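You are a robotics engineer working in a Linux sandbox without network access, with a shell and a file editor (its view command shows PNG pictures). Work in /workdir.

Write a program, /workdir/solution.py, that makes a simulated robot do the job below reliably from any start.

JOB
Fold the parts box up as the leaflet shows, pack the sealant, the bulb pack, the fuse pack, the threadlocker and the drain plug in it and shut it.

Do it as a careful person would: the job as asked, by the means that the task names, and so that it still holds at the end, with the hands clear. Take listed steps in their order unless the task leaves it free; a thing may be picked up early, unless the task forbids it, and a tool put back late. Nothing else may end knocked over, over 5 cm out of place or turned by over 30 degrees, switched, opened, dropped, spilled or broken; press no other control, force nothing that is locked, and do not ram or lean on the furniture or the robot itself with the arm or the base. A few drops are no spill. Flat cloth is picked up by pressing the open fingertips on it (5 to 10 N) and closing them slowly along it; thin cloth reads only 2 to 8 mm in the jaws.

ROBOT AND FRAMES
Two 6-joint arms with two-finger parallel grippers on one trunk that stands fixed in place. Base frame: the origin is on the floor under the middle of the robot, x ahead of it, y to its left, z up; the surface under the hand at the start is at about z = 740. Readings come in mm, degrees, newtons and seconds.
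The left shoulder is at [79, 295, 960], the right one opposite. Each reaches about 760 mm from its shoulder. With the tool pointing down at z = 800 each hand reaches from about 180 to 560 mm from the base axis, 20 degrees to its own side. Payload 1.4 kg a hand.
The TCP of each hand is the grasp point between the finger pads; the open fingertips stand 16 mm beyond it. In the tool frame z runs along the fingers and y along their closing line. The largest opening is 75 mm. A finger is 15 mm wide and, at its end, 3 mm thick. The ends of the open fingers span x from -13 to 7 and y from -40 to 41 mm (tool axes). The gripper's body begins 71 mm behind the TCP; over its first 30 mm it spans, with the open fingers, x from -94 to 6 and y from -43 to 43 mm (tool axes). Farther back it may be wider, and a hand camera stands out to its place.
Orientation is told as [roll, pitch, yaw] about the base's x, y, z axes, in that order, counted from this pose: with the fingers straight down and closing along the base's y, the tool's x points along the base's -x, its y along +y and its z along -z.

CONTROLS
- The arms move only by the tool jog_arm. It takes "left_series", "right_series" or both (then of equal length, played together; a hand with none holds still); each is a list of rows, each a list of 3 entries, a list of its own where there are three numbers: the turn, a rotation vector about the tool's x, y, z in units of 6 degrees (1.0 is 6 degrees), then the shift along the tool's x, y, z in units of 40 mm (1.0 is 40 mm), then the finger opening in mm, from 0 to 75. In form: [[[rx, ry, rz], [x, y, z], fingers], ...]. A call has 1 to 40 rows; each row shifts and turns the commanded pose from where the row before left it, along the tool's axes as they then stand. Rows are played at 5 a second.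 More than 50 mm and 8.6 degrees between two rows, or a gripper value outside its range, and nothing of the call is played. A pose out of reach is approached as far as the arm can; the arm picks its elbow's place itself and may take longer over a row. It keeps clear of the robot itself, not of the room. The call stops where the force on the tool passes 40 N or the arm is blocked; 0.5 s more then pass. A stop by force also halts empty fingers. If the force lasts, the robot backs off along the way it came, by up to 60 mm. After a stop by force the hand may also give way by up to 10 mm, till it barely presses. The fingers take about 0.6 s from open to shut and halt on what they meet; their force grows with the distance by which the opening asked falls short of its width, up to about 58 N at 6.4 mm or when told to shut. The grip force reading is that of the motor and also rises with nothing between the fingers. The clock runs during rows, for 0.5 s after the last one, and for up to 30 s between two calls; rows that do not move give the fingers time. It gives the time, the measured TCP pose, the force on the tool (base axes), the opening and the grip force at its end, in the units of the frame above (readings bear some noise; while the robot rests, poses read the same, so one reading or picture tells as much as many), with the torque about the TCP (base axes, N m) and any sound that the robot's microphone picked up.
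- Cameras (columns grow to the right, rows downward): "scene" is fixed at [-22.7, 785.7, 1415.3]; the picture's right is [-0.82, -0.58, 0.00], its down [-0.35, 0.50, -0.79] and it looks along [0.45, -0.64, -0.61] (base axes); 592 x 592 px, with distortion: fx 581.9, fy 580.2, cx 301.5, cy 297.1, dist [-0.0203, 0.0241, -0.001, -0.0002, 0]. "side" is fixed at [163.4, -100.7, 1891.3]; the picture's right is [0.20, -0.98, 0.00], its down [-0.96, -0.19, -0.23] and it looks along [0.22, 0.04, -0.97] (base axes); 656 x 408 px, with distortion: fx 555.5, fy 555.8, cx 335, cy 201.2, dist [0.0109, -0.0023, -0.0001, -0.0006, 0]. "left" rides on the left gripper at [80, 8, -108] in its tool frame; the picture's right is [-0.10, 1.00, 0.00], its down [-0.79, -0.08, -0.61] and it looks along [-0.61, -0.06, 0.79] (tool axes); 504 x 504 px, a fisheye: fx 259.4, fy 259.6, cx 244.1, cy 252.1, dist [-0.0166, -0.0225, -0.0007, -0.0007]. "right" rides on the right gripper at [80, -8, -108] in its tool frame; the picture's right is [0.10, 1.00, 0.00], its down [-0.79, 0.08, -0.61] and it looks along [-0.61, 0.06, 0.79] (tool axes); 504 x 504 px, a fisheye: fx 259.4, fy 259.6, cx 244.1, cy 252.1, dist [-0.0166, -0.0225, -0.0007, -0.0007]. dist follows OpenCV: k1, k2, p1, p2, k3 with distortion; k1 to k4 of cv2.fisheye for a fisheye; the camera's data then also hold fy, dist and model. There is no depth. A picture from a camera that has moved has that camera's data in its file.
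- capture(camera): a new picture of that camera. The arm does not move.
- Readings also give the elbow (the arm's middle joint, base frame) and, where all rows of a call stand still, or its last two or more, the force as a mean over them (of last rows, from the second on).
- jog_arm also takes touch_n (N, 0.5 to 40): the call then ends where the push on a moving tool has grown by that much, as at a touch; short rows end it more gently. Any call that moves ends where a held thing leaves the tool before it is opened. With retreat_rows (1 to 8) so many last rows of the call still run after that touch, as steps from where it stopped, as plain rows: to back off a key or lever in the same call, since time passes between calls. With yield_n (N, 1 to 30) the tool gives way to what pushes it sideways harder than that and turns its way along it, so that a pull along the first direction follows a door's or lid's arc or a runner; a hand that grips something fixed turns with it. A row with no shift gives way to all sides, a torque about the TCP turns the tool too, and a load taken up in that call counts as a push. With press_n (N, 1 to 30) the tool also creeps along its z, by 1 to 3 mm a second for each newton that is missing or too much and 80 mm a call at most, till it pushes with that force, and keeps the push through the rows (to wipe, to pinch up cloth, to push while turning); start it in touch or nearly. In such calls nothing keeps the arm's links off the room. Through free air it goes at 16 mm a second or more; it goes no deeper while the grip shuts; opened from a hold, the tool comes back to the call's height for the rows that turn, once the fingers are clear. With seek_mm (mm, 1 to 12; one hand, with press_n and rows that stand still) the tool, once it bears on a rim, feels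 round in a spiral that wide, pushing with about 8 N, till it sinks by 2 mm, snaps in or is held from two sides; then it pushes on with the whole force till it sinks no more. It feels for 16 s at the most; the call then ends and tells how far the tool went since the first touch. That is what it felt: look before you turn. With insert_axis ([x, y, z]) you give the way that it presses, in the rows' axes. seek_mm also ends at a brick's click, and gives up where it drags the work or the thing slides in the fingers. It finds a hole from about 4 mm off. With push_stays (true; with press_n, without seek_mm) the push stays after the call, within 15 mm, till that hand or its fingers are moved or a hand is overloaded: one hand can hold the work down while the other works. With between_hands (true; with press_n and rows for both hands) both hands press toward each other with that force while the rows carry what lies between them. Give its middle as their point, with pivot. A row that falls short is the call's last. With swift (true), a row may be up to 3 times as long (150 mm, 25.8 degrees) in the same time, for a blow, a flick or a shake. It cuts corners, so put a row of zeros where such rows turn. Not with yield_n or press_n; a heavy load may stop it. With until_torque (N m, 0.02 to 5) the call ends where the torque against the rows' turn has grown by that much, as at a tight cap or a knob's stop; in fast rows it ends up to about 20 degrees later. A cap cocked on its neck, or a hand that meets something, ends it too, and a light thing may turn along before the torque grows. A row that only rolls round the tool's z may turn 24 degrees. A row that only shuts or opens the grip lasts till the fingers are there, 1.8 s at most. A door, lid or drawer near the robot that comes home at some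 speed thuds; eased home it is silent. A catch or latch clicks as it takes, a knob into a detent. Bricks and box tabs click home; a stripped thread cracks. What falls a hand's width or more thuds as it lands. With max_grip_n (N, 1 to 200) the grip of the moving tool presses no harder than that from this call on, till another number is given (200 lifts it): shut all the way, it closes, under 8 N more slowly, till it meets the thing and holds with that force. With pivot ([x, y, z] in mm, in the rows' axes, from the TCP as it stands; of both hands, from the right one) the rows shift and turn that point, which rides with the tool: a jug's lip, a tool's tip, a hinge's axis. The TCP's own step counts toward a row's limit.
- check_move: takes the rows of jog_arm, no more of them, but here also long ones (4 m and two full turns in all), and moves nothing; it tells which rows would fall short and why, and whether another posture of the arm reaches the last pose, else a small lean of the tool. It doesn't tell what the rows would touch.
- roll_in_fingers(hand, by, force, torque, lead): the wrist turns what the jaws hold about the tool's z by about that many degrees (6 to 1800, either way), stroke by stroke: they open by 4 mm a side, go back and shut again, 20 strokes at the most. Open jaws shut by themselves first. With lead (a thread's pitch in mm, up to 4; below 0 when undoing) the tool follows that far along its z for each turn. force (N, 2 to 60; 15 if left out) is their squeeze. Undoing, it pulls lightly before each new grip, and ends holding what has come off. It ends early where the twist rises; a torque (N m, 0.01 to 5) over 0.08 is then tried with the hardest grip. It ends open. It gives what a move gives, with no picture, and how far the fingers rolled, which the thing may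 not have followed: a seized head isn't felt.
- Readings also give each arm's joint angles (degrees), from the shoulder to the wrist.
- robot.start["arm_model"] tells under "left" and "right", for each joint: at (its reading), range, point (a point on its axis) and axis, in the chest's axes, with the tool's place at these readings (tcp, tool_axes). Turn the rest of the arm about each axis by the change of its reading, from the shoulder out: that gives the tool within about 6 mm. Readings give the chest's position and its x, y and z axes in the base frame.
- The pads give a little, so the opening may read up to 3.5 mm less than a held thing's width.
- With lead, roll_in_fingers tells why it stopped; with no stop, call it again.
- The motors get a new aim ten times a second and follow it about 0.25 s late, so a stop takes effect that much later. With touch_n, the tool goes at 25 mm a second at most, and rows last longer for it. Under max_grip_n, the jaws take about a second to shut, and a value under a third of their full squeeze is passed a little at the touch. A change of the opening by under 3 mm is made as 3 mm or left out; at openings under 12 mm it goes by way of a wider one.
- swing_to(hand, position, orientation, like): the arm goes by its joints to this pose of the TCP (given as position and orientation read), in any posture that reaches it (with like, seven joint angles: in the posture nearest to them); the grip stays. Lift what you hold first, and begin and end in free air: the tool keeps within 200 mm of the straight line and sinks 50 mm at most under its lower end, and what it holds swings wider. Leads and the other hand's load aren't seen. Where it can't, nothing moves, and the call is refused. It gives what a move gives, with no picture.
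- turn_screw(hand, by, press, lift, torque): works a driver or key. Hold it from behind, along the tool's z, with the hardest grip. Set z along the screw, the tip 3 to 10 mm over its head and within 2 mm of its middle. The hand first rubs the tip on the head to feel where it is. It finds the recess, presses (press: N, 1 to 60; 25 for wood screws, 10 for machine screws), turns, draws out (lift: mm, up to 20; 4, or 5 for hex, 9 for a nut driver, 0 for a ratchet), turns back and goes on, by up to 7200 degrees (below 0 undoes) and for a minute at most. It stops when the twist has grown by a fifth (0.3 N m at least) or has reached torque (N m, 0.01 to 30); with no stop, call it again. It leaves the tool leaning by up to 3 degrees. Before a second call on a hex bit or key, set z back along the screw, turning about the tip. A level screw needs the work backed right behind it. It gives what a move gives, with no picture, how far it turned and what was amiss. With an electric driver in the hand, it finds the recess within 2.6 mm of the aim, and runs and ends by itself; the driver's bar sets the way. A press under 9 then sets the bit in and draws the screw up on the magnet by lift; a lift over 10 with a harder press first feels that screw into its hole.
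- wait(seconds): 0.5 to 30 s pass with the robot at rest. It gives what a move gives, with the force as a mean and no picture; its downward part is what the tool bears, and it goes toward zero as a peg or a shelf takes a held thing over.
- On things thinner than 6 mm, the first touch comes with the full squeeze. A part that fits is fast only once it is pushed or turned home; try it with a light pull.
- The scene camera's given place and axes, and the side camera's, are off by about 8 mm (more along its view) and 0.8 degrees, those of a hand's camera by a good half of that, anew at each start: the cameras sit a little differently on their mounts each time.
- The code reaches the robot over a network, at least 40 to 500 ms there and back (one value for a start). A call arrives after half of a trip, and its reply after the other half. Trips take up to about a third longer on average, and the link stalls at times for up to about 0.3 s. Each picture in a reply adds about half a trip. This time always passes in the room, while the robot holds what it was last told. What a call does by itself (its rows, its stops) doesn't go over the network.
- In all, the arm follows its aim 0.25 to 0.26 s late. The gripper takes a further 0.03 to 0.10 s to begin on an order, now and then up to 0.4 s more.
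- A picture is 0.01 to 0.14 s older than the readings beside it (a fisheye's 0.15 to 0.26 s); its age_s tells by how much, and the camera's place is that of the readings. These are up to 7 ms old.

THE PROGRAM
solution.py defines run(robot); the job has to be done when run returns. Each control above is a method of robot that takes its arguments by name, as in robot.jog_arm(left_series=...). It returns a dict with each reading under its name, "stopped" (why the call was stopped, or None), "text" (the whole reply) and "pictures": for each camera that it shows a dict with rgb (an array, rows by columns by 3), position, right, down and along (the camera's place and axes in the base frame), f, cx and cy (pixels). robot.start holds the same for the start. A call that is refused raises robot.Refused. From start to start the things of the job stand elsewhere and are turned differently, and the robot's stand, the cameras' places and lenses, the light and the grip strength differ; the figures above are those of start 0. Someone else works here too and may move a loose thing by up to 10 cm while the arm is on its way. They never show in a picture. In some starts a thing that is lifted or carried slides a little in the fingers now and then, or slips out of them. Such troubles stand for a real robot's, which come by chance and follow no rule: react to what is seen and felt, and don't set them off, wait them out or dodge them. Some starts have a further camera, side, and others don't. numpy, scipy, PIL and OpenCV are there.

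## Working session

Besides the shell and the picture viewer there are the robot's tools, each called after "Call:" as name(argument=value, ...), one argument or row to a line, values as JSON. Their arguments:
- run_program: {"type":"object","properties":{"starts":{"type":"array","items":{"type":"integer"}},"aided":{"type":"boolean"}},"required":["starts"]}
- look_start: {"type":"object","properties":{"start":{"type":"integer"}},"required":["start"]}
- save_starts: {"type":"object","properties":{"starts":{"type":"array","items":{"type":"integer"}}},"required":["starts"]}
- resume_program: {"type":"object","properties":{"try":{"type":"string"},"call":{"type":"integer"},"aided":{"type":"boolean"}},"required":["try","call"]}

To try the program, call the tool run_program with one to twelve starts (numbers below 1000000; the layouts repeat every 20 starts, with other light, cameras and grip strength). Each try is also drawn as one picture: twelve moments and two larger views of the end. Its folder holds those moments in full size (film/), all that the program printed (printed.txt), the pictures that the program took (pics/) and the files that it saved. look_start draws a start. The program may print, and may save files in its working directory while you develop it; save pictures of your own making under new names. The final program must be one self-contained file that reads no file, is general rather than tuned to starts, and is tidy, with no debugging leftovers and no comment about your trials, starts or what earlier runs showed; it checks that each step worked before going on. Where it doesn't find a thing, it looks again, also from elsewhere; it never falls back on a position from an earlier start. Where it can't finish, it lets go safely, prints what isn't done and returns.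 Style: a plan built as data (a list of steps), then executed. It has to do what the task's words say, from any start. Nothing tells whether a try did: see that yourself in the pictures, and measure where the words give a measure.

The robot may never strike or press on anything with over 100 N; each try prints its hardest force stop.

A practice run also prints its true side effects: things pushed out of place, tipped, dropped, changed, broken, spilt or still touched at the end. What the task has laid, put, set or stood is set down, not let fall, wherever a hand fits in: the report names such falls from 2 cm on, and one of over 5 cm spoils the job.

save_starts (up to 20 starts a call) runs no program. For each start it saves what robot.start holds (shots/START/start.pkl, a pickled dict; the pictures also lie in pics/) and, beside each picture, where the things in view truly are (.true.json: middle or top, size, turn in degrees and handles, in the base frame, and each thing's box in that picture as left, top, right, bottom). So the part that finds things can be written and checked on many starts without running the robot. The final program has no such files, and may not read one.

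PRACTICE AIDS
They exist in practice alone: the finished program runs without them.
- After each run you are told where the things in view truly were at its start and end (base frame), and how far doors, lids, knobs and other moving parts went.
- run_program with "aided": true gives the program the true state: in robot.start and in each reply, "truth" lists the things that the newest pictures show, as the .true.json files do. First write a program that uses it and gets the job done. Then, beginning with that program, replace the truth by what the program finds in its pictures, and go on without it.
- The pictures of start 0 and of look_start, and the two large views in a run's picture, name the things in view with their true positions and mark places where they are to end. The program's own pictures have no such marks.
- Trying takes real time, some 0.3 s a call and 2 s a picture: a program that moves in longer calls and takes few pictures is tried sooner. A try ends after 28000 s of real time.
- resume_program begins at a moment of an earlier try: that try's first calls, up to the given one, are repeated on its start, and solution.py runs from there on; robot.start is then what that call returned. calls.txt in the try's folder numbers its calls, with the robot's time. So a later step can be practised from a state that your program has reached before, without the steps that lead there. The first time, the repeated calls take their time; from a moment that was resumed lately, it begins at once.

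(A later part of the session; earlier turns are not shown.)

```bash
cd /workdir; ls; ls src dev runs | head -120; wc -l src/* dev/*.py solution.py
```

```text
dev
pics
runs
shots
solution.py
src
start0
v
dev:
__pycache__
an1.py
an2.py
an3.py
an4.py
an5.py
an6.py
an7.py
an8.py
bot.py
col.py
dry.py
f1.py
feas.py
fit1.pkl
full1.py
kin.py
lay.py
lib.py
mk.py
proto.py
show.py
tr.py

runs:
002_start0
003_start0
004_start0
005_start0
006_start0
007_start0
008_start0
009_start0
010_start0
011_start0
012_start4
013_start0
014_start0
015_start0
016_start0
017_start0
018_start0
019_start0
020_start0
021_start0
022_start0
023_start0
024_start0
025_start0
026_start0
027_start0
028_start0
029_start0
030_start0
031_start0
032_start0
033_start0
034_start0
035_start0
036_start0
037_start0
038_start0
039_start0
040_start0
041_start0
042_start0
043_start0
044_start0

src:
p1_geometry.py
p2_box.py
p4_motion.py
p5_bench.py
p6_fold.py
  210 src/p1_geometry.py
   99 src/p2_box.py
  130 src/p4_motion.py
   57 src/p5_bench.py
  190 src/p6_fold.py
   20 dev/an1.py
   56 dev/an2.py
   30 dev/an3.py
   38 dev/an4.py
   19 dev/an5.py
   16 dev/an6.py
   18 dev/an7.py
   15 dev/an8.py
  158 dev/bot.py
   24 dev/col.py
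    9 dev/dry.py
    4 dev/f1.py
   34 dev/feas.py
   28 dev/full1.py
   69 dev/kin.py
   19 dev/lay.py
   67 dev/lib.py
    2 dev/mk.py
   56 dev/proto.py
   16 dev/show.py
   10 dev/tr.py
   17 solution.py
 1411 total
```

```bash
cd /workdir; cat src/p1_geometry.py src/p2_box.py
```

```text
import math
import re
from collections import namedtuple

import cv2
import numpy as np
from scipy.optimize import least_squares
from scipy.spatial.transform import Rotation

# ---------------------------------------------------------------- geometry (mm, degrees, newtons)

X, Y, Z = np.eye(3)
MIRROR = np.diag([1.0, -1.0, 1.0, 1.0])
FINGERS_DOWN = np.diag([-1.0, 1.0, -1.0])
TABLE = 740.0


class Trouble(Exception):
    """A step could not be done as it was meant."""


def vec(*values):
    return np.array(values, float)


def norm(v):
    return float(np.linalg.norm(v))


def cos_sin(angle):
    return math.cos(math.radians(angle)), math.sin(math.radians(angle))


def rx(angle):
    c, s = cos_sin(angle)
    return np.array([[1, 0, 0], [0, c, -s], [0, s, c]])


def ry(angle):
    c, s = cos_sin(angle)
    return np.array([[c, 0, s], [0, 1, 0], [-s, 0, c]])


def rz(angle):
    c, s = cos_sin(angle)
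    return np.array([[c, -s, 0], [s, c, 0], [0, 0, 1]])


def turn(rotation_vector):
    return cv2.Rodrigues(np.radians(np.asarray(rotation_vector, float)))[0]


def turn_of(matrix):
    return Rotation.from_matrix(matrix).as_rotvec(degrees=True)


def frame(rotation=None, origin=(0, 0, 0)):
    T = np.eye(4)
    if rotation is not None:
        T[:3, :3] = rotation
    T[:3, 3] = origin
    return T


def inverse(T):
    return frame(T[:3, :3].T, -T[:3, :3].T @ T[:3, 3])


def apply(T, points):
    return np.asarray(points, float) @ T[:3, :3].T + T[:3, 3]


def about(point, axis, angle):
    """The turn about a line."""
    R = turn(np.asarray(axis, float) * angle)
    return frame(R, point - R @ point)


def shifted(T, shift):
    return frame(origin=shift) @ T


def heading(T):
    return math.degrees(math.atan2(T[1, 0], T[0, 0]))


def wrapped(angle, period=360.0):
    return (angle + period / 2) % period - period / 2


def fingertip(finger=0, opening=0.0):
    """The inner edge of one finger's end (finger +1 or -1) in the tool frame; 0 is between them."""
    return vec(1, finger * opening / 2, 16)


def hand_pose(point, yaw=0.0, pitch=0.0, roll=0.0, at=fingertip()):
    """The pose that puts the tool's point `at` on `point`.

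    Pitch leans the hand to its camera's side; roll points the fingers toward the tool's +y.
    """
    R = rz(yaw) @ ry(-pitch) @ rx(roll) @ FINGERS_DOWN
    return frame(R, np.asarray(point, float) - R @ at)


def between(A, B, count, at=np.zeros(3)):
    """Poses from A (left out) to B, along which the tool's point `at` goes straight."""
    rotation = turn_of(A[:3, :3].T @ B[:3, :3])
    a, b = apply(A, at), apply(B, at)
    poses = []
    for k in range(1, count + 1):
        R = A[:3, :3] @ turn(rotation * k / count)
        poses.append(frame(R, a + (b - a) * k / count - R @ at))
    return poses


def steps_between(A, B, shift, rotation):
    far = norm(A[:3, 3] - B[:3, 3]) / shift
    turned = norm(turn_of(A[:3, :3].T @ B[:3, :3])) / rotation
    return max(1, math.ceil(max(far, turned)))


# ---------------------------------------------------------------- the arms' build

SIDE = {"left": 1, "right": -1}
JOINT_RANGE = np.array([[-148, 173], [-88, 118], [2, 175], [-88, 88], [2, 178], [-118, 118.0]])
UPPER_ARM, FOREARM, ELBOW_BEND, WRIST, HAND, HAND_OFFSET = 264.0, 252.24, 13.76, 74.0, 166.3, 44.0
JOINT_STIFFNESS = vec(80, 80, 80, 12, 12, 10)       # N m per radian
CHEST_PLATE = (vec(-200, -430, 800), vec(150, 430, 850))


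def arm_chain(side, q):
    """The tool's pose, the joints' places from the shoulder out, and the wrist link's axes."""
    swing = rz(-side * q[0])
    shoulder = vec(60, 300 * side, 960) + 20 * swing[:, 0]
    elbow = shoulder + UPPER_ARM * (swing @ ry(q[1]))[:, 2]
    wrist = elbow + FOREARM * (swing @ ry(q[1] + q[2] - ELBOW_BEND))[:, 2]
    link = swing @ ry(q[1] + q[2] + q[3])
    cuff = wrist + WRIST * link[:, 2]
    R = link @ rx(-side * (q[4] - 90)) @ rz(-side * q[5])
    return frame(R, cuff + R @ vec(HAND_OFFSET, 0, HAND)), (shoulder, elbow, wrist, cuff), link


def forward(side, q):
    return arm_chain(side, q)[0]


def joints_for(side, T):
    """The joint angles for a tool pose, and how far they stay from their ends (below 0: too far)."""
    R = T[:3, :3]
    cuff = T[:3, 3] - R @ vec(HAND_OFFSET, 0, HAND) - vec(60, 300 * side, 960)
    swing = math.degrees(math.atan2(cuff[1], cuff[0]))
    local = rz(-swing) @ R
    aside = math.degrees(math.asin(min(1.0, max(-1.0, local[1, 2]))))
    pitch = math.degrees(math.atan2(local[0, 2], local[2, 2])) % 360
    rest = (ry(pitch) @ rx(-aside)).T @ local
    c, s = cos_sin(pitch)
    out, up = math.hypot(cuff[0], cuff[1]) - 20 - WRIST * s, cuff[2] - WRIST * c
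    bend = (out * out + up * up - UPPER_ARM ** 2 - FOREARM ** 2) / (2 * UPPER_ARM * FOREARM)
    bend = math.acos(min(1.0, max(-1.0, bend)))
    lift = math.degrees(math.atan2(out, up)
                        - math.atan2(FOREARM * math.sin(bend), UPPER_ARM + FOREARM * math.cos(bend)))
    elbow = math.degrees(bend) + ELBOW_BEND
    q = vec(-side * swing, lift, elbow, pitch - lift - elbow, 90 + side * aside, -side * heading(rest))
    stretch = math.degrees(bend) - 15 - max(0.0, math.hypot(out, up) - UPPER_ARM - FOREARM)
    return q, min((q - JOINT_RANGE[:, 0]).min(), (JOINT_RANGE[:, 1] - q).min(), stretch)


def jacobian(side, q, at):
    """How the tool's point `at` moves with each joint, in metres per radian."""
    here = apply(forward(side, q), at)
    moved = [apply(forward(side, q + 1e-3 * step), at) for step in np.eye(6)]
    return (np.array(moved) - here).T / (1000 * math.radians(1e-3))


def beads(a, b, count, radius):
    return np.c_[np.linspace(a, b, count), np.full(count, radius)]


FINGER_BALLS = np.array([[1, 1, 12, 4], [-3, 3, 2, 7], [-1, 6, -16, 8], [-22, 6, -16, 9], [-5, 13, -38, 13],
                         [-30, 13, -40, 13], [-55, 13, -48, 10], [-82, 13, -55, 11.0]])
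BODY_BALLS = np.vstack([[[x, y, -70, 15] for x in (-7, -44, -81) for y in (-33, 0, 33)], [[-82, 0, -98, 17]],
                        beads((-44, 0, -105), (-44, 0, -165), 3, 30), beads((0, 0, -123), (60, 7, -123), 4, 8),
                        [[88, 8, -120, 20]]])
FINGER_BALL_COUNT = 2 * len(FINGER_BALLS)
HAND_BALL_COUNT = FINGER_BALL_COUNT + len(BODY_BALLS)


def arm_balls(side, q, opening):
    """Balls (x, y, z, radius) that cover the fingers, the hand and the arm, in that order."""
    T, (shoulder, elbow, wrist, cuff), link = arm_chain(side, q)
    finger = FINGER_BALLS + vec(0, opening / 2, 0, 0)
    hand = np.vstack([finger, finger * vec(1, -1, 1, 1), BODY_BALLS * vec(1, side, 1, 1)])
    hand[:, :3] = apply(T, hand[:, :3])
    crook = elbow - 60 * (rz(-side * q[0]) @ ry(q[1] + q[2]))[:, 0]
    housings = [[*(wrist + link @ vec(-40, 0, 35)), 30], [*(wrist + 35 * link[:, 2]), 28],
                [*(cuff - 50 * link[:, 0]), 32], [*(cuff - 72 * link[:, 0]), 32]]
    return np.vstack([hand, housings, beads(crook, wrist, 7, 30), beads(shoulder, elbow, 6, 36)[2:]])


def gap_to_balls(balls, others):
    apart = np.linalg.norm(balls[:, None, :3] - others[None, :, :3], axis=2)
    return float((apart - balls[:, None, 3] - others[None, :, 3]).min())


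def gap_to_block(balls, low, high, pose=None):
    centres = balls[:, :3] if pose is None else apply(inverse(pose), balls[:, :3])
    outside = np.maximum(0, np.maximum(low - centres, centres - high))
    return float((np.linalg.norm(outside, axis=1) - balls[:, 3]).min())


# ---------------------------------------------------------------- the parts box
# Its frame lies on the table under the middle of the floor panel, with y toward the lid and x away
# from the robot. The frame is a mirrored one where the lid lies to the robot's right.

CARD = 2.8
Panel = namedtuple("Panel", "parent hinge outward length outline")


def both_halves(half):
    return half + [(-x, y) for x, y in reversed(half)]


def make_panels():
    panels = {}

    def add(name, parent, hinge, outward, length, outline):
        panels[name] = Panel(parent, vec(*hinge, CARD / 2), outward, length, np.array(outline, float))

    add("floor", None, (0, 0), Y, 0, both_halves([(101.5, -81.5), (101.5, 81.6)]))
    add("front wall", "floor", (0, -81.5), -Y, 52.9, both_halves([(102.7, -81.5), (102.7, -134.4)]))
    add("wall top", "front wall", (0, -134.4), -Y, 6.9, both_halves([(99.4, -134.4), (99.4, -141.3)]))
    add("inner wall", "wall top", (0, -141.3), -Y, 50.9, both_halves(
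        [(99.4, -141.3), (95.5, -192.2), (71.5, -192.2), (71.5, -195.2), (38.5, -195.2), (38.5, -192.2)]))
    add("back wall", "floor", (0, 81.6), Y, 53.0, both_halves([(101.8, 81.6), (101.8, 134.6)]))
    add("lid", "back wall", (0, 134.6), Y, 153.9, both_halves([(97.9, 134.6), (97.9, 288.0)]))
    add("flap", "lid", (0, 288.5), Y, 44.8, both_halves([(93.3, 288.5), (81.1, 333.3)]))
    for name, s in (("far", 1), ("near", -1)):
        add(f"{name} side", "floor", (101.5 * s, 0), X * s, 53.4,
            [(101.5 * s, -78.5), (154.9 * s, -78.5), (154.9 * s, 78.5), (101.5 * s, 78.5)])
        for end, e in (("front", -1), ("back", 1)):
            ear = [(104.8, 78.2), (153.1, 78.2), (153.1, 119), (143, 138.2), (104.8, 138.2)]
            add(f"{name} {end} ear", f"{name} side", (129 * s, 78.2 * e), Y * e, 60.0,
                [(x * s, y * e) for x, y in ear])
        wing = [(97, 141.2), (105.4, 142.9), (115.9, 149.5), (125.5, 160), (134.8, 175), (142.9, 190.9),
                (142.9, 265), (98.8, 282.1), (97, 282.1)]
        add(f"{name} wing", "lid", (97 * s, 228), X * s, 45.9, [(x * s, y) for x, y in wing])
    return panels


PANELS = make_panels()
HINGED = [name for name in PANELS if name != "floor"]


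def fold_axis(name):
    return np.cross(PANELS[name].outward, Z)


def panel_frames(angles):
    """For each panel, the move from its place in the flat blank to its place at these fold angles."""
    frames = {"floor": np.eye(4)}
    for name in HINGED:
        panel = PANELS[name]
        frames[name] = frames[panel.parent] @ about(panel.hinge, fold_axis(name), angles[name])
    return frames


def inside_outline(points, outline):
    """Which of the points (n, 2) lie within the outline."""
    a, b = outline, np.roll(outline, -1, axis=0)
    x, y = points[:, :1], points[:, 1:2]
    rise = np.where(b[:, 1] == a[:, 1], 1e-9, b[:, 1] - a[:, 1])
    crossed = ((a[:, 1] > y) != (b[:, 1] > y)) & (x < a[:, 0] + (y - a[:, 1]) * (b[:, 0] - a[:, 0]) / rise)
    return crossed.sum(axis=1) % 2 == 1


def gaps_to_panel(balls, name, pose):
    """Each ball's distance from one panel whose flat place is moved by `pose`."""
    local = apply(inverse(pose), balls[:, :3])
    a = PANELS[name].outline
    edge = np.roll(a, -1, axis=0) - a
    offset = local[:, None, :2] - a
    along = np.clip((offset * edge).sum(axis=2) / (edge * edge).sum(axis=1), 0, 1)
    beside = np.linalg.norm(offset - along[..., None] * edge, axis=2).min(axis=1)
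    beside[inside_outline(local[:, :2], a)] = 0
    return np.hypot(beside, np.maximum(0, abs(local[:, 2] - CARD / 2) - CARD / 2)) - balls[:, 3]


class Box:
    """What is known of the parts box: its frame and the angle of each crease."""

    def __init__(self, pose):
        self.pose = pose
        self.angles = dict.fromkeys(HINGED, 0.0)

    @property
    def mirrored(self):
        return np.linalg.det(self.pose[:3, :3]) < 0

    def frames(self):
        return {name: self.pose @ T for name, T in panel_frames(self.angles).items()}

    def tool_pose(self, local):
        """A hand's pose in the box's frame, told in the base frame."""
        return self.pose @ local @ (MIRROR if self.mirrored else np.eye(4))

    def gap(self, balls):
        return min(gaps_to_panel(balls, name, T).min() for name, T in self.frames().items())
```

```bash
cd /workdir; cat src/p4_motion.py src/p5_bench.py
```

```text
# ---------------------------------------------------------------- moving the arms

# A waypoint: the true pose, the opening, the force to put on the work at the tool's point `at`,
# and a set-off of the joints on top of that.
Way = namedtuple("Way", "pose opening force at trim", defaults=(None, (0, 0, 0), fingertip(), 0))
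ROW_LIMIT = (48, 8.3)


def read_pose(reply, name):
    roll, pitch, yaw = reply[name + "_orientation"]
    return frame(rz(yaw) @ ry(pitch) @ rx(roll) @ FINGERS_DOWN, reply[name + "_position"])


class Arm:
    """One arm. Its joints are soft, so each command is set off for friction and for the force wanted."""

    def __init__(self, name, reply):
        self.name, self.side = name, SIDE[name]
        self.offsets = np.zeros(6)                      # true joint angles less the read ones
        self.mount = np.eye(4)                          # true camera pose in the reported one
        self.friction = vec(0.25, 0.65, 0.6, 0.45, 0.5, 0.35)
        self.heading = np.zeros(6)                      # which way each joint last went
        self.lean = np.zeros(6)                         # joint set-off that makes the force
        self.opening = 75.0
        self.note(reply)
        self.sent = read_pose(reply, name)
        self.aim = self.pose

    def note(self, reply):
        self.read = joints_for(self.side, read_pose(reply, self.name))[0]
        self.force = np.array(reply[self.name + "_contact_force"])
        self.width = reply[self.name + "_grip_width"]

    @property
    def pose(self):
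        return forward(self.side, self.read + self.offsets)

    def balls(self):
        return arm_balls(self.side, self.read + self.offsets, self.width)

    def miss(self, way):
        return norm(apply(self.pose, way.at) - apply(way.pose, way.at))

    def joints(self, pose):
        q, margin = joints_for(self.side, pose)
        if margin < 0.5:
            raise Trouble(f"the {self.name} arm does not reach {np.round(pose[:3, 3])}")
        return q

    def commands(self, ways, step, rotation):
        """The poses and openings to command along the waypoints; the arm's aim moves on to the last one."""
        aim, lean, opening, heading, last = self.aim, self.lean, self.opening, self.heading, self.sent
        previous, commands = joints_for(self.side, aim)[0] + lean, []
        for way in ways:
            torque = jacobian(self.side, self.joints(way.pose), way.at).T @ np.asarray(way.force, float)
            new_lean = np.degrees(torque / JOINT_STIFFNESS) + way.trim
            new_opening = opening if way.opening is None else way.opening
            if new_opening > opening and opening == self.opening < self.width - 4:
                opening = max(new_opening, self.width)  # out of a grip the fingers open at once
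            count = max(steps_between(aim, way.pose, step, rotation), math.ceil(abs(new_lean - lean).max() / 2.5))
            for k, pose in enumerate(between(aim, way.pose, count, way.at), 1):
                q = self.joints(pose) + lean + (new_lean - lean) * k / count
                heading = np.clip(heading + (q - previous) / 0.15, -1, 1)
                previous = q
                command = np.clip(q - self.offsets + heading * self.friction, *(JOINT_RANGE + (1, -1)).T)
                command[2] = max(command[2], ELBOW_BEND + 12)
                target = forward(self.side, command)
                fingers = float(opening + (new_opening - opening) * k / count)
                commands += [(part, fingers) for part in between(last, target, steps_between(last, target, *ROW_LIMIT))]
                last = target
            aim, lean, opening = way.pose, new_lean, new_opening
        self.aim, self.lean, self.opening, self.heading = aim, lean, opening, heading
        return commands or [(last, float(opening))]

    def row(self, pose, fingers):
        move, self.sent = inverse(self.sent) @ pose, pose
        return [(turn_of(move[:3, :3]) / 6).tolist(), (move[:3, 3] / 40).tolist(), fingers]


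class Hands:
    """Both arms and the link to the robot."""

    def __init__(self, robot):
        self.robot = robot
        self.arms = {name: Arm(name, robot.start) for name in SIDE}
        self.heard = ""

    def other(self, arm):
        return self.arms["left" if arm.name == "right" else "right"]

    def note(self, reply):
        for arm in self.arms.values():
            arm.note(reply)
        self.heard += str(reply.get("sound") or "")

    def move(self, paths, step=8.0, rotation=5.0, still=0, **options):
        """Takes each arm along its waypoints, `step` mm a row, then stands for `still` rows."""
        queues = {arm: arm.commands(ways, step, rotation) for arm, ways in paths.items()}
        count = max(map(len, queues.values())) + still
        for queue in queues.values():
            queue += queue[-1:] * (count - len(queue))
        while any(queues.values()):
            series = {arm.name + "_series": [arm.row(*command) for command in queue[:40]] for arm, queue in queues.items()}
            reply = self.robot.jog_arm(**series, **options)
            self.note(reply)
            why = reply["stopped"] or next((str(reply[key]) for key in reply if "out of reach" in key), None)
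            if not why:
                queues = {arm: queue[40:] for arm, queue in queues.items()}
                continue
            for arm in queues:
                arm.sent = read_pose(reply, arm.name)
            row = re.search(r"row (\d+)", why)
            if "left the tool" not in why or not row:
                for arm in queues:
                    arm.aim, arm.lean, arm.heading = arm.pose, np.zeros(6), np.zeros(6)
                raise Trouble(f"a move was cut short: {why}")
            queues = {arm: queue[int(row[1]) - 1:] for arm, queue in queues.items()}
            count = max(steps_between(arm.sent, queue[0][0], *ROW_LIMIT) for arm, queue in queues.items())
            for arm, queue in queues.items():
                queue[:1] = [(part, queue[0][1]) for part in between(arm.sent, queue[0][0], count)]

    def track(self, arm, ways, within=2.5, times=3, trim=0, **options):
        """Goes from waypoint to waypoint and works off what the arm falls short of each; gives the set-off reached."""
        for way in ways:
            for _ in range(times):
                self.move({arm: [way._replace(trim=trim)]}, **options)
                trim = trim + 0.8 * (arm.joints(way.pose) - arm.read - arm.offsets)
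                if arm.miss(way) < within:
                    break
        return trim
# ---------------------------------------------------------------- the work place

class Bench:
    """The hands together with what is known of the things round them."""

    def __init__(self, robot):
        self.hands = Hands(robot)
        self.arms = self.hands.arms
        self.box = None
        self.blocks = []                                # (low, high, pose) of things to keep off
        self.random = np.random.default_rng(1)

    def room(self, arm, q, opening):
        """How much more room than needed the arm has: to the other arm, the chest, the table and the rest."""
        balls = arm_balls(arm.side, q, opening)
        hand = balls[:HAND_BALL_COUNT + 4]
        lowest = (hand[:, 2] - hand[:, 3]).min() - TABLE
        gaps = [gap_to_balls(balls, self.hands.other(arm).balls()) - 28, gap_to_block(balls, *CHEST_PLATE) - 22,
                lowest - 30, self.box.gap(hand) - 22 if self.box and lowest < 290 else 99]
        return vec(*gaps, min([gap_to_block(balls, *block) for block in self.blocks], default=99) - 22)

    def route(self, arm, goal, opening):
        """Joint angles that lead to the goal without touching anything."""
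        start = joints_for(arm.side, arm.aim)[0]
        need = np.minimum(0, np.minimum(self.room(arm, start, opening), self.room(arm, goal, opening)) - 3)

        def line(a, b):
            return np.linspace(a, b, int(abs(a - b).max() / 3.5) + 2)[1:]

        def free(a, b):
            return all((self.room(arm, q, opening) >= need).all() and joints_for(arm.side, forward(arm.side, q))[1] > 0.5
                       for q in self.random.permutation(line(a, b)))

        def drawn_off(q, reach):
            shift = self.random.normal(vec(0, 0.3 * arm.side, 0.7) * reach, 0.4 * reach)
            drawn, margin = joints_for(arm.side, shifted(forward(arm.side, q), shift))
            return drawn if margin > 1 and free(q, drawn) else q

        if free(start, goal):
            return line(start, goal)
        for attempt in range(120):
            first, last = (drawn_off(q, 50 + 2 * attempt) for q in (start, goal))
            if free(first, last):
                return np.vstack([line(start, first), line(first, last), line(last, goal)])
        raise Trouble(f"the {arm.name} arm has no free way to {np.round(forward(arm.side, goal)[:3, 3])}")

    def travel(self, arm, way):
        """A quick move through free air."""
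        opening = arm.opening if way.opening is None else way.opening
        route = self.route(arm, arm.joints(way.pose), max(opening, arm.opening))
        ways = [Way(forward(arm.side, q), way.opening) for q in route]
        self.hands.move({arm: ways}, step=45, rotation=8)

    def move(self, arm, *ways, **options):
        self.hands.move({arm: ways}, **options)
```

```bash
cd /workdir; cat src/p6_fold.py; cat dev/lib.py dev/proto.py dev/mk.py dev/dry.py
```

```text
# ---------------------------------------------------------------- folding

class Folder:
    """The hand movements that fold the box. Poses are told in the box's frame."""

    def __init__(self, bench):
        self.bench, self.box = bench, bench.box
        names = ("left", "right") if self.box.mirrored else ("right", "left")
        self.front, self.back = (bench.arms[name] for name in names)

    def way(self, pose, opening=None, force=(0, 0, 0), at=fingertip()):
        flip = vec(1, -1, 1) if self.box.mirrored else 1
        return Way(self.box.tool_pose(pose), opening, self.box.pose[:3, :3] @ np.asarray(force, float), at * flip)

    def yaw_of(self, arm):
        """The yaw at which the fingers close across the box, with the camera on the arm's own side."""
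        return 90 if arm is self.front else -90

    def raise_hand(self, arm, height):
        """Takes off any force, then lifts the fingertips straight up to that height."""
        rise = TABLE + height - apply(arm.aim, fingertip())[2]
        self.bench.move(arm, Way(arm.aim), Way(shifted(arm.aim, Z * max(0, rise))), step=20)

    def hold(self, arm, x, y, pitch=40, above=75):
        """Presses the card on the table with the fingertips."""
        def at_height(z, force=0):
            return self.way(hand_pose((x, y, z), self.yaw_of(arm), pitch, at=vec(7, 0, 16)), 24, (0, 0, -force), vec(7, 0, 16))

        self.bench.travel(arm, at_height(above))
        self.bench.move(arm, at_height(12), step=20)
        self.bench.move(arm, at_height(2), at_height(2, 22), step=4)

    def break_crease(self, arm, name, along, yaw, pitch=0, angle=45, reach=None, press=21, grip=12.5, tilt=3.5):
        """Lifts a flat panel: one fingertip presses behind the crease, the other takes its edge, and the hand rolls."""
        panel = PANELS[name]
        out, axis = panel.outward, fold_axis(name)
        span = (reach or panel.length) + 8
        inner = -np.sign(rz(yaw)[:, 1] @ out)
        point = panel.hinge + abs(axis) * along - 8 * out + Z * (CARD / 2 - 1)

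        push = -Z - 0.25 * out

        def rolled(by, opening, height=0, force=0, command=None):
            at = fingertip(inner, opening) + vec(6 * (pitch > 0), 0, 0)
            pose = about(point, axis, by - tilt) @ hand_pose(point, yaw, pitch, at=at)
            return self.way(shifted(pose, Z * height), opening if command is None else command, force * push, at)

        wide, tight = min(75, span + 7), span - 3
        self.bench.travel(arm, rolled(0, wide, 35))
        self.bench.move(arm, rolled(0, wide, 9), step=20)
        self.bench.move(arm, rolled(0, wide), rolled(0, wide, force=press), step=4)
        self.bench.move(arm, rolled(0, tight, force=press, command=0), still=4, max_grip_n=grip)
        self.bench.move(arm, *(rolled(by, tight, force=press, command=0) for by in np.arange(6, angle + 1, 6)), step=12, rotation=6.5)
        self.bench.move(arm, rolled(angle, tight, force=press, command=wide), rolled(angle, wide), rolled(angle - 10, wide, 50), step=15)

    def fold_over(self, arm, name, along, yaw, pitch, peak, press, dwell):
        """Takes a raised panel by its edge, folds it over as far as `peak` and keeps it pressed there."""
        panel, start = PANELS[name], self.box.angles[name]
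        out, axis, length = panel.outward, fold_axis(name), panel.length
        hinge = panel.hinge + abs(axis) * along
        at = fingertip(np.sign(rz(yaw)[:, 1] @ out), 56) + 6 * X
        radius = length - 18

        def tip(u, z, push=0, toward=90):
            c, s = cos_sin(toward)
            return self.way(hand_pose(hinge + u * out + z * Z, yaw, pitch, at=at), 56, push * (c * Z - s * out), at)

        def behind(angle, push=0, gap=1.4):
            c, s = cos_sin(angle)
            return tip(radius * c + gap * s, radius * s - gap * c, push, min(160, 1.25 * angle - 22.5))

        def resistance(angle):
            return 5 * min(1, (angle - start + 5) / 55)

        c, s = cos_sin(start)
        depth = min(length * s - 4, 18)
        self.bench.travel(arm, tip(length * c + 10, length * s + 35))
        self.bench.move(arm, tip(length * c + 10, length * s - depth), step=15)
        ways = []
        for angle in np.arange(start, 90, 8):
            c, s = cos_sin(angle)
            share = (angle - start) / (90 - start)
            ways.append(tip(length * c - 9 * max(0, 1 - angle / 70), length * s - depth - (18 - depth) * share, 0.8 * resistance(angle)))
        ways += [behind(angle, resistance(angle)) for angle in np.linspace(90, 136, 7)]
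        self.bench.move(arm, *ways, step=8, still=1)
        self.peek(arm, name)
        for share in (0.6, 1):
            self.bench.move(arm, behind(136 + (peak - 136) * share, 5 + (press - 5) * share), step=4, still=1)
            self.peek(arm, name)
        self.bench.hands.robot.wait(seconds=dwell)
        self.peek(arm, name)
        back = [behind(angle, gap=4) for angle in np.arange(peak - 10, 85, -12)]
        self.bench.move(arm, *back, tip(16, radius), tip(16, length + 25), step=14)

    def fold_ear(self, arm, side, end, peak, dwell=0, pitch=0):
        """Grips an ear of a standing side and turns it in about its crease, as far as `peak`."""
        s, e = {"far": 1, "near": -1}[side], {"back": 1, "front": -1}[end]
        wall = side + " side"
        hinge = vec(101.5 * s, 78.2 * e, 35)
        grip = hand_pose(hinge + Y * e * (39 + 5 * s), -90 * s * e, pitch)
        rest = first = self.box.angles[f"{side} {end} ear"]

        def turned(angle, opening, height=0, lean=88):
            pose = about(hinge, Z, s * e * angle) @ grip
            pose = about(apply(pose, fingertip()), Z, s * e * max(0, first - angle)) @ pose
            return self.way(shifted(about(PANELS[wall].hinge, fold_axis(wall), lean - 90) @ pose, Z * height), opening)

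        while first < rest + 55 and joints_for(arm.side, turned(first, 0).pose)[1] < 3:
            first += 3
        wide, lean = min(75, 30 + first - rest), self.box.angles[wall]
        self.bench.travel(arm, turned(rest, wide, 55, lean))
        self.bench.move(arm, turned(rest, wide, 0, lean), step=15)
        self.bench.move(arm, *(turned(rest + (first - rest) * share, wide * (1 - share) + 13 * share) for share in (0.25, 0.5, 0.75, 1)))
        self.bench.move(arm, turned(first, 0), still=4, max_grip_n=25)
        self.peek(arm)
        self.bench.move(arm, *(turned(angle, 0) for angle in np.linspace(first, peak, 20)[1:]), step=10, rotation=8, still=5 * dwell)
        self.peek(arm)
        self.bench.move(arm, *(turned(angle, 0) for angle in np.linspace(peak, 86, 9)[1:]), turned(86, 0, lean=95), step=10, rotation=8.2)
        self.peek(arm)
        self.bench.move(arm, turned(86, 26, lean=95), still=1, max_grip_n=200)
        self.bench.move(arm, turned(86, 26, 55, 95), step=20)

    def on_inner_wall(self, wall, curl, along):
        """A point on the inner wall's outer face, `along` from its crease."""
        top = np.interp(curl, (0, 40, 150, 180), (0, 10, 20, 65))
        angles = dict.fromkeys(HINGED, 0) | {"front wall": wall, "wall top": top, "inner wall": curl - top}
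        return apply(panel_frames(angles)["inner wall"], (0, -141.3 - along, 0))

    def raise_front(self, x=-5, pitch=30, last=143):
        """Scoops under the inner wall's edge, grips it, curls it over and raises the front wall with it."""
        arm = self.front

        def scoop(point, opening=32, force=(0, 0, 0)):
            at = fingertip(-1, opening) + 6 * X
            return self.way(about(point, X, 45) @ hand_pose(point + x * X, 0, pitch, 0, at), opening, force, at)

        def held(wall, curl, opening=0, drawn=0, force=(0, 0, 0)):
            point = self.on_inner_wall(wall, curl, 22 + drawn) + x * X
            pose = hand_pose(point, 0, pitch, 0, fingertip(-1, CARD) + 6 * X)
            return self.way(about(point, X, 90 - wall - curl) @ pose, opening, force)

        angles = self.box.angles
        edge = self.on_inner_wall(angles["front wall"], angles["wall top"] + angles["inner wall"], 50.9)
        self.bench.travel(arm, scoop(vec(0, -206, 40)))
        self.bench.move(arm, scoop(vec(0, -206, 14)), step=15)
        self.bench.move(arm, scoop(vec(0, -206, 6)), scoop(vec(0, edge[1] + 12, 6)),
                        scoop(self.on_inner_wall(8, 37, 22), force=(0, 2, 2)), held(8, 37, 13), step=5)
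        self.bench.move(arm, held(8, 37), still=4, max_grip_n=40)
        self.peek(arm)
        path = [held(8 + 82 * share, 37 + (last - 127) * share, force=(0, 2 + 2 * share, -2.5)) for share in np.linspace(0, 1, 16)[1:]]
        self.bench.move(arm, *path, step=10, rotation=7.5, still=1)
        self.peek(arm)
        self.bench.hands.track(arm, path[-1:], within=4, still=10)
        self.peek(arm)
        path = [held(wall, last - wall, force=(0, -3, -4)) for wall in np.linspace(80, 22, 8)]
        self.bench.move(arm, *path, step=8, still=10)
        self.peek(arm)
        self.bench.move(arm, held(35, 90), held(45, 64), step=10, rotation=7.5)
        self.bench.move(arm, held(45, 64, 22), held(45, 64, 22, 55), step=15, max_grip_n=200)

    def roll_front(self, grip=25, along=32):
        """One fingertip turns the inner wall down over the ears; then both fingers squeeze it home."""
        arm = self.front

        def prongs(point, roll, opening, force=(0, 0), command=None):
            at = fingertip(1, opening)
            return self.way(hand_pose(point, 0, 0, roll, at), opening if command is None else command, (0, *force), at)

        def pushing(facing):
            wall = np.interp(facing, (first, max(160, first + 50)), (rest, 91))
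            roll, inward, down = (np.interp(facing, (140, 160, 180, 215, 245), values) for values in (
                (45, 42, 28, 5, 0), (3, 5, 5, 4, 2), (1, 2, 3, 4, 3)))
            point = self.on_inner_wall(wall, facing - wall, along + np.interp(facing, (200, 245), (0, 6)))
            outside = -83.5 - 48 * cos_sin(wall)[0] - 20 * (facing < 135)
            return prongs(point, roll, (point[1] - outside) / cos_sin(roll)[0], (inward, -down))

        rest = self.box.angles["front wall"]
        first = rest + self.box.angles["wall top"] + self.box.angles["inner wall"]
        touch = self.on_inner_wall(rest, first - rest, along)
        self.bench.travel(arm, prongs(touch + vec(0, -45, 25), 45, 50))
        self.bench.move(arm, prongs(touch + vec(0, -14, 2), 45, 50), step=15)
        trim = 0
        for facing in np.arange(245, first + 5, -17)[::-1]:
            trim = self.bench.hands.track(arm, [pushing(facing)], trim=trim, step=6, times=2, within=4)
            self.peek(arm, round(facing), round(arm.miss(pushing(facing)), 1))
        self.bench.move(arm, prongs((0, -73, 22), 0, 10, (0, 0), 0), still=6, max_grip_n=grip)
        self.peek(arm)

    def peek(self, arm, *names):
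        pass
import sys,pickle,json,os
sys.path.insert(0,'/workdir/dev')
import mk
open('/tmp/all_%d.py'%os.getpid(),'w').write(mk.source())
exec(compile(mk.source(),'/tmp/all_%d.py'%os.getpid(),'exec'))
np.set_printoptions(precision=1,suppress=True,linewidth=200)
TN={'left side':'near side','right side':'far side','left front ear':'near front ear','right front ear':'far front ear','left back ear':'near back ear','right back ear':'far back ear','left lid wing':'near wing','right lid wing':'far wing','lid flap':'flap'}
def short(n): return {'far wing':'FWi','near wing':'NWi'}.get(n) or (''.join(w[0] for w in n.split()).upper() if ' ' in n else n)
CAL0={'left':(vec(0.09,0.68,-0.27,0.5,0.47,-3.48),vec(0.79,-2.75,-4.99,-0.04,-0.21,0.06)),
      'right':(vec(0.49,-0.1,0.82,-1.41,1.29,2.83),vec(2.04,3.91,1.78,0.05,0.04,0.1))}
class Tap:
    """logs every call"""
    def __init__(s,r): s.r=r;s.start=r.start;s.Refused=r.Refused;s.log=[('start',None,r.start)];s.extra=None
    def __getattr__(s,n):
        def f(**k):
            r=getattr(s.r,n)(**k);s.log.append((n,dict(k,extra=s.extra() if s.extra else None),r))
            if r.get('sound'): print('   SOUND',len(s.log)-1,r['sound'])
            return r
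        return f
    def save(s):
        if not isinstance(s.r,Fake): pickle.dump(s.log,open('log.pkl','wb'))
def truth_into(box,truth,pose=True):
    got={}
    for t in truth:
        if t['name']=='parts box' and pose:
            box.pose=frame(rz(t['yaw']),[*t['centre'][:2],740])
            if abs(t['yaw'])>90: box.pose=box.pose@np.diag([-1.,1,1,1])
        if 'now' in t:
            n=t['name'][10:];n=TN.get(n,n)
            if box.mirrored: n=n.replace('near','@').replace('far','near').replace('@','far')
            got[n]=t['now']
    return got
class Fake:
    fake=True
    class Refused(Exception): pass
    def __init__(s,i):
        s.start=pickle.load(open(f'/workdir/shots/{i}/start.pkl','rb'));s.T={h:read_pose(s.start,h) for h in SIDE};s.g={h:75 for h in SIDE};s.t=0
    def rep(s):
        r={'stopped':None,'text':'','clock':s.t,'pictures':s.start['pictures'],'truth':[]}
        for h in SIDE: r.update({h+'_position':s.T[h][:3,3],h+'_orientation':Rotation.from_matrix(s.T[h][:3,:3]@FINGERS_DOWN).as_euler('xyz',degrees=True),h+'_contact_force':[0,0,0],h+'_grip_width':s.g[h],h+'_finger_force':0})
        return r
    def jog_arm(s,**k):
        for h in SIDE:
            for t,p,g in k.get(h+'_series',[]): s.T[h]=s.T[h]@frame(turn(np.array(t)*6),np.array(p)*40);s.g[h]=g
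        s.t+=.9+.2*len(k.get('left_series') or k['right_series'])
        return s.rep()
    def capture(s,camera): return s.rep()
    def wait(s,seconds): return s.rep()
def checked(bench):
    """offline: wanted poses stand for the true ones; prints tight places"""
    H=bench.hands;mv=H.move;import traceback
    def move(paths,*a,**k):
        for arm,ways in paths.items():
            o=H.other(arm);ob=arm_balls(o.side,joints_for(o.side,o.aim)[0],o.opening);A=arm.aim;g=arm.opening;worst={}
            for w in ways:
                g=g if w.opening is None else w.opening
                for T in between(A,w.pose,steps_between(A,w.pose,20,8),w.at):
                    q,m=joints_for(arm.side,T);b=arm_balls(arm.side,q,g);body=b[FINGER_BALL_COUNT:]
                    for key,v,lim in (('arm',gap_to_balls(b,ob),18),('plate',gap_to_block(b,*CHEST_PLATE),16),('table',(body[:,2]-body[:,3]).min()-740,12),('box',bench.box.gap(body[:20]),6),('joint',m,4)):
                        if v<lim and v<worst.get(key,(99,))[0]: worst[key]=(round(v),q.round().astype(int).tolist() if key=='joint' else '')
                A=w.pose
            if worst:
                fr=[f for f in traceback.extract_stack() if f.name not in('move','travel','<module>','f')][-1]
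                print('  tight',arm.name,fr.name,fr.lineno,worst)
        mv(paths,*a,**k)
        for arm in H.arms.values(): arm.read=joints_for(arm.side,arm.aim)[0]-arm.offsets
    H.move=move
from lib import *
class F(Folder):
    def setup(s,tap): s.last={};s.lastp=0;s.tap=tap;s.fake=isinstance(tap.r,Fake)
    def see(s,*cams,pose=True,keep=True,**guess):
        got={}
        for c in cams:
            c={'f':s.front.name,'b':s.back.name}.get(c,c);r=s.tap.capture(camera=c);got.update(truth_into(s.box,r['truth'],pose))
        if keep: s.box.angles.update({n:guess[short(n)] for n in HINGED if short(n) in guess});s.box.angles.update(got)
        if not s.fake: print(f"#{len(s.tap.log)-1}",{short(n):round(v) for n,v in got.items() if abs(v-s.last.get(n,0))>1},*([] if norm(s.box.pose-s.lastp)<1 else [s.box.pose[:2,3],round(heading(s.box.pose))]));s.last.update({n:v for n,v in got.items() if abs(v-s.last.get(n,0))>1});s.lastp=s.box.pose
    def peek(s,arm,*names):
        if not s.fake: print('  pk',*names,s.tip(arm),arm.force,arm.width,end=' ');s.see(arm.name,pose=False,keep=False)
    def tip(s,arm): return apply(inverse(s.box.pose)@arm.pose,fingertip())
    def drag(s,goals,N=10):
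        b=s.bench;spots={s.front:(0,-165),s.back:(0,308)}
        loc=lambda arm,z,F=0:s.way(hand_pose((*spots[arm],z),s.yaw_of(arm),15,at=vec(7,0,16)),60,(0,0,-F),vec(7,0,16))
        for arm in spots: b.travel(arm,loc(arm,50))
        b.hands.move({a:[loc(a,10)] for a in spots},step=20);b.hands.move({a:[loc(a,2),loc(a,2,N)] for a in spots},step=4)
        for x,y,yaw in goals:
          goal=frame(rz(yaw),(x,y,740))@(MIRROR if s.box.mirrored else np.eye(4))
          for k in range(3):
            d=goal[:3,3]-s.box.pose[:3,3];M=goal@inverse(s.box.pose)
            if norm(d)<5 and abs(heading(M))<1.5: break
            n=int(max(norm(d)/7,abs(heading(M))/1.5))+1;paths={}
            for a in spots:
                Ts=[frame(None,d*i/n)@about(s.box.pose[:3,3],Z,heading(M)*i/n)@a.aim for i in range(n+1)]
                v=Ts[1][:3,3]-Ts[0][:3,3];paths[a]=[Way(T,None,vec(0,0,-N)+.55*N*v/norm(v),vec(7,0,16)) for T in Ts]
            b.hands.move(paths,step=20);s.box.pose=goal;s.see('side')
        for a in spots: a.aim=shifted(a.pose,Z*3)
        b.hands.move({a:[Way(a.aim),Way(shifted(a.aim,Z*60))] for a in spots},step=20)
def begin(robot,pose=None):
    tap=Tap(robot);b=Bench(tap)
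    for h,a in b.arms.items(): a.offsets=CAL0[h][0];a.aim=a.pose
    b.box=Box(frame(rz(3.2),(379,64,740)) if pose is None else pose)
    f=F(b);f.setup(tap)
    if f.fake: checked(b)
    tap.extra=lambda:dict(arms={h:{k:getattr(a,k) for k in('sent','aim','lean','heading','opening')} for h,a in b.arms.items()},pose=b.box.pose.copy(),angles=dict(b.box.angles))
    return tap,b,f
def park(f,arm):
    f.bench.travel(arm,Way(hand_pose((330,330*arm.side,940))))
def shift_item(b,arm,p,yaw,to):
    P=lambda p,z,g=None:Way(hand_pose((*p,740+z),yaw),g)
    b.travel(arm,P(p,60,75));b.move(arm,P(p,4),step=15);b.move(arm,P(p,4,0),still=3,max_grip_n=10)
    b.move(arm,P(p,16),P(to,16),P(to,4),step=25);b.move(arm,P(to,4,75),still=2,max_grip_n=200);b.move(arm,P(to,70),step=30)

def resume(robot,run,call):
    """call must be the last jog of a move"""
    import glob
    log=pickle.load(open(glob.glob(f'/workdir/runs/{run}*')[0]+'/log.pkl','rb'));x=log[call][1]['extra']
    if isinstance(robot,Fake): robot.start=log[call][2];robot.T={h:x['arms'][h]['sent'] for h in SIDE}
    tap,b,f=begin(robot)
    tap.log=log[:call+1]
    for h,a in b.arms.items(): a.__dict__.update(x['arms'][h])
    for k in range(call,len(log)):
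        if k>call and log[k][0]!='capture': x=log[k][1]['extra'];break
    b.box.pose=x['pose'];b.box.angles=x['angles']
    return tap,b,f
import glob
def source(): return ''.join(open(f).read() for f in sorted(glob.glob('/workdir/src/p*.py')))
import sys,runpy
from proto import *
ns=runpy.run_path(os.environ.get('S','/workdir/solution.py'))
for a in sys.argv[1:] or ['']:
    r=Fake(0);print('--',a)
    try: ns['run'](r,*([frame(None,(*map(float,a.split(',')),740))] if a else []))
    except Trouble as e:
        import traceback;print('TROUBLE',e,[(f.name,f.lineno) for f in traceback.extract_tb(e.__traceback__)][1:4])
    print('time',r.t)
```

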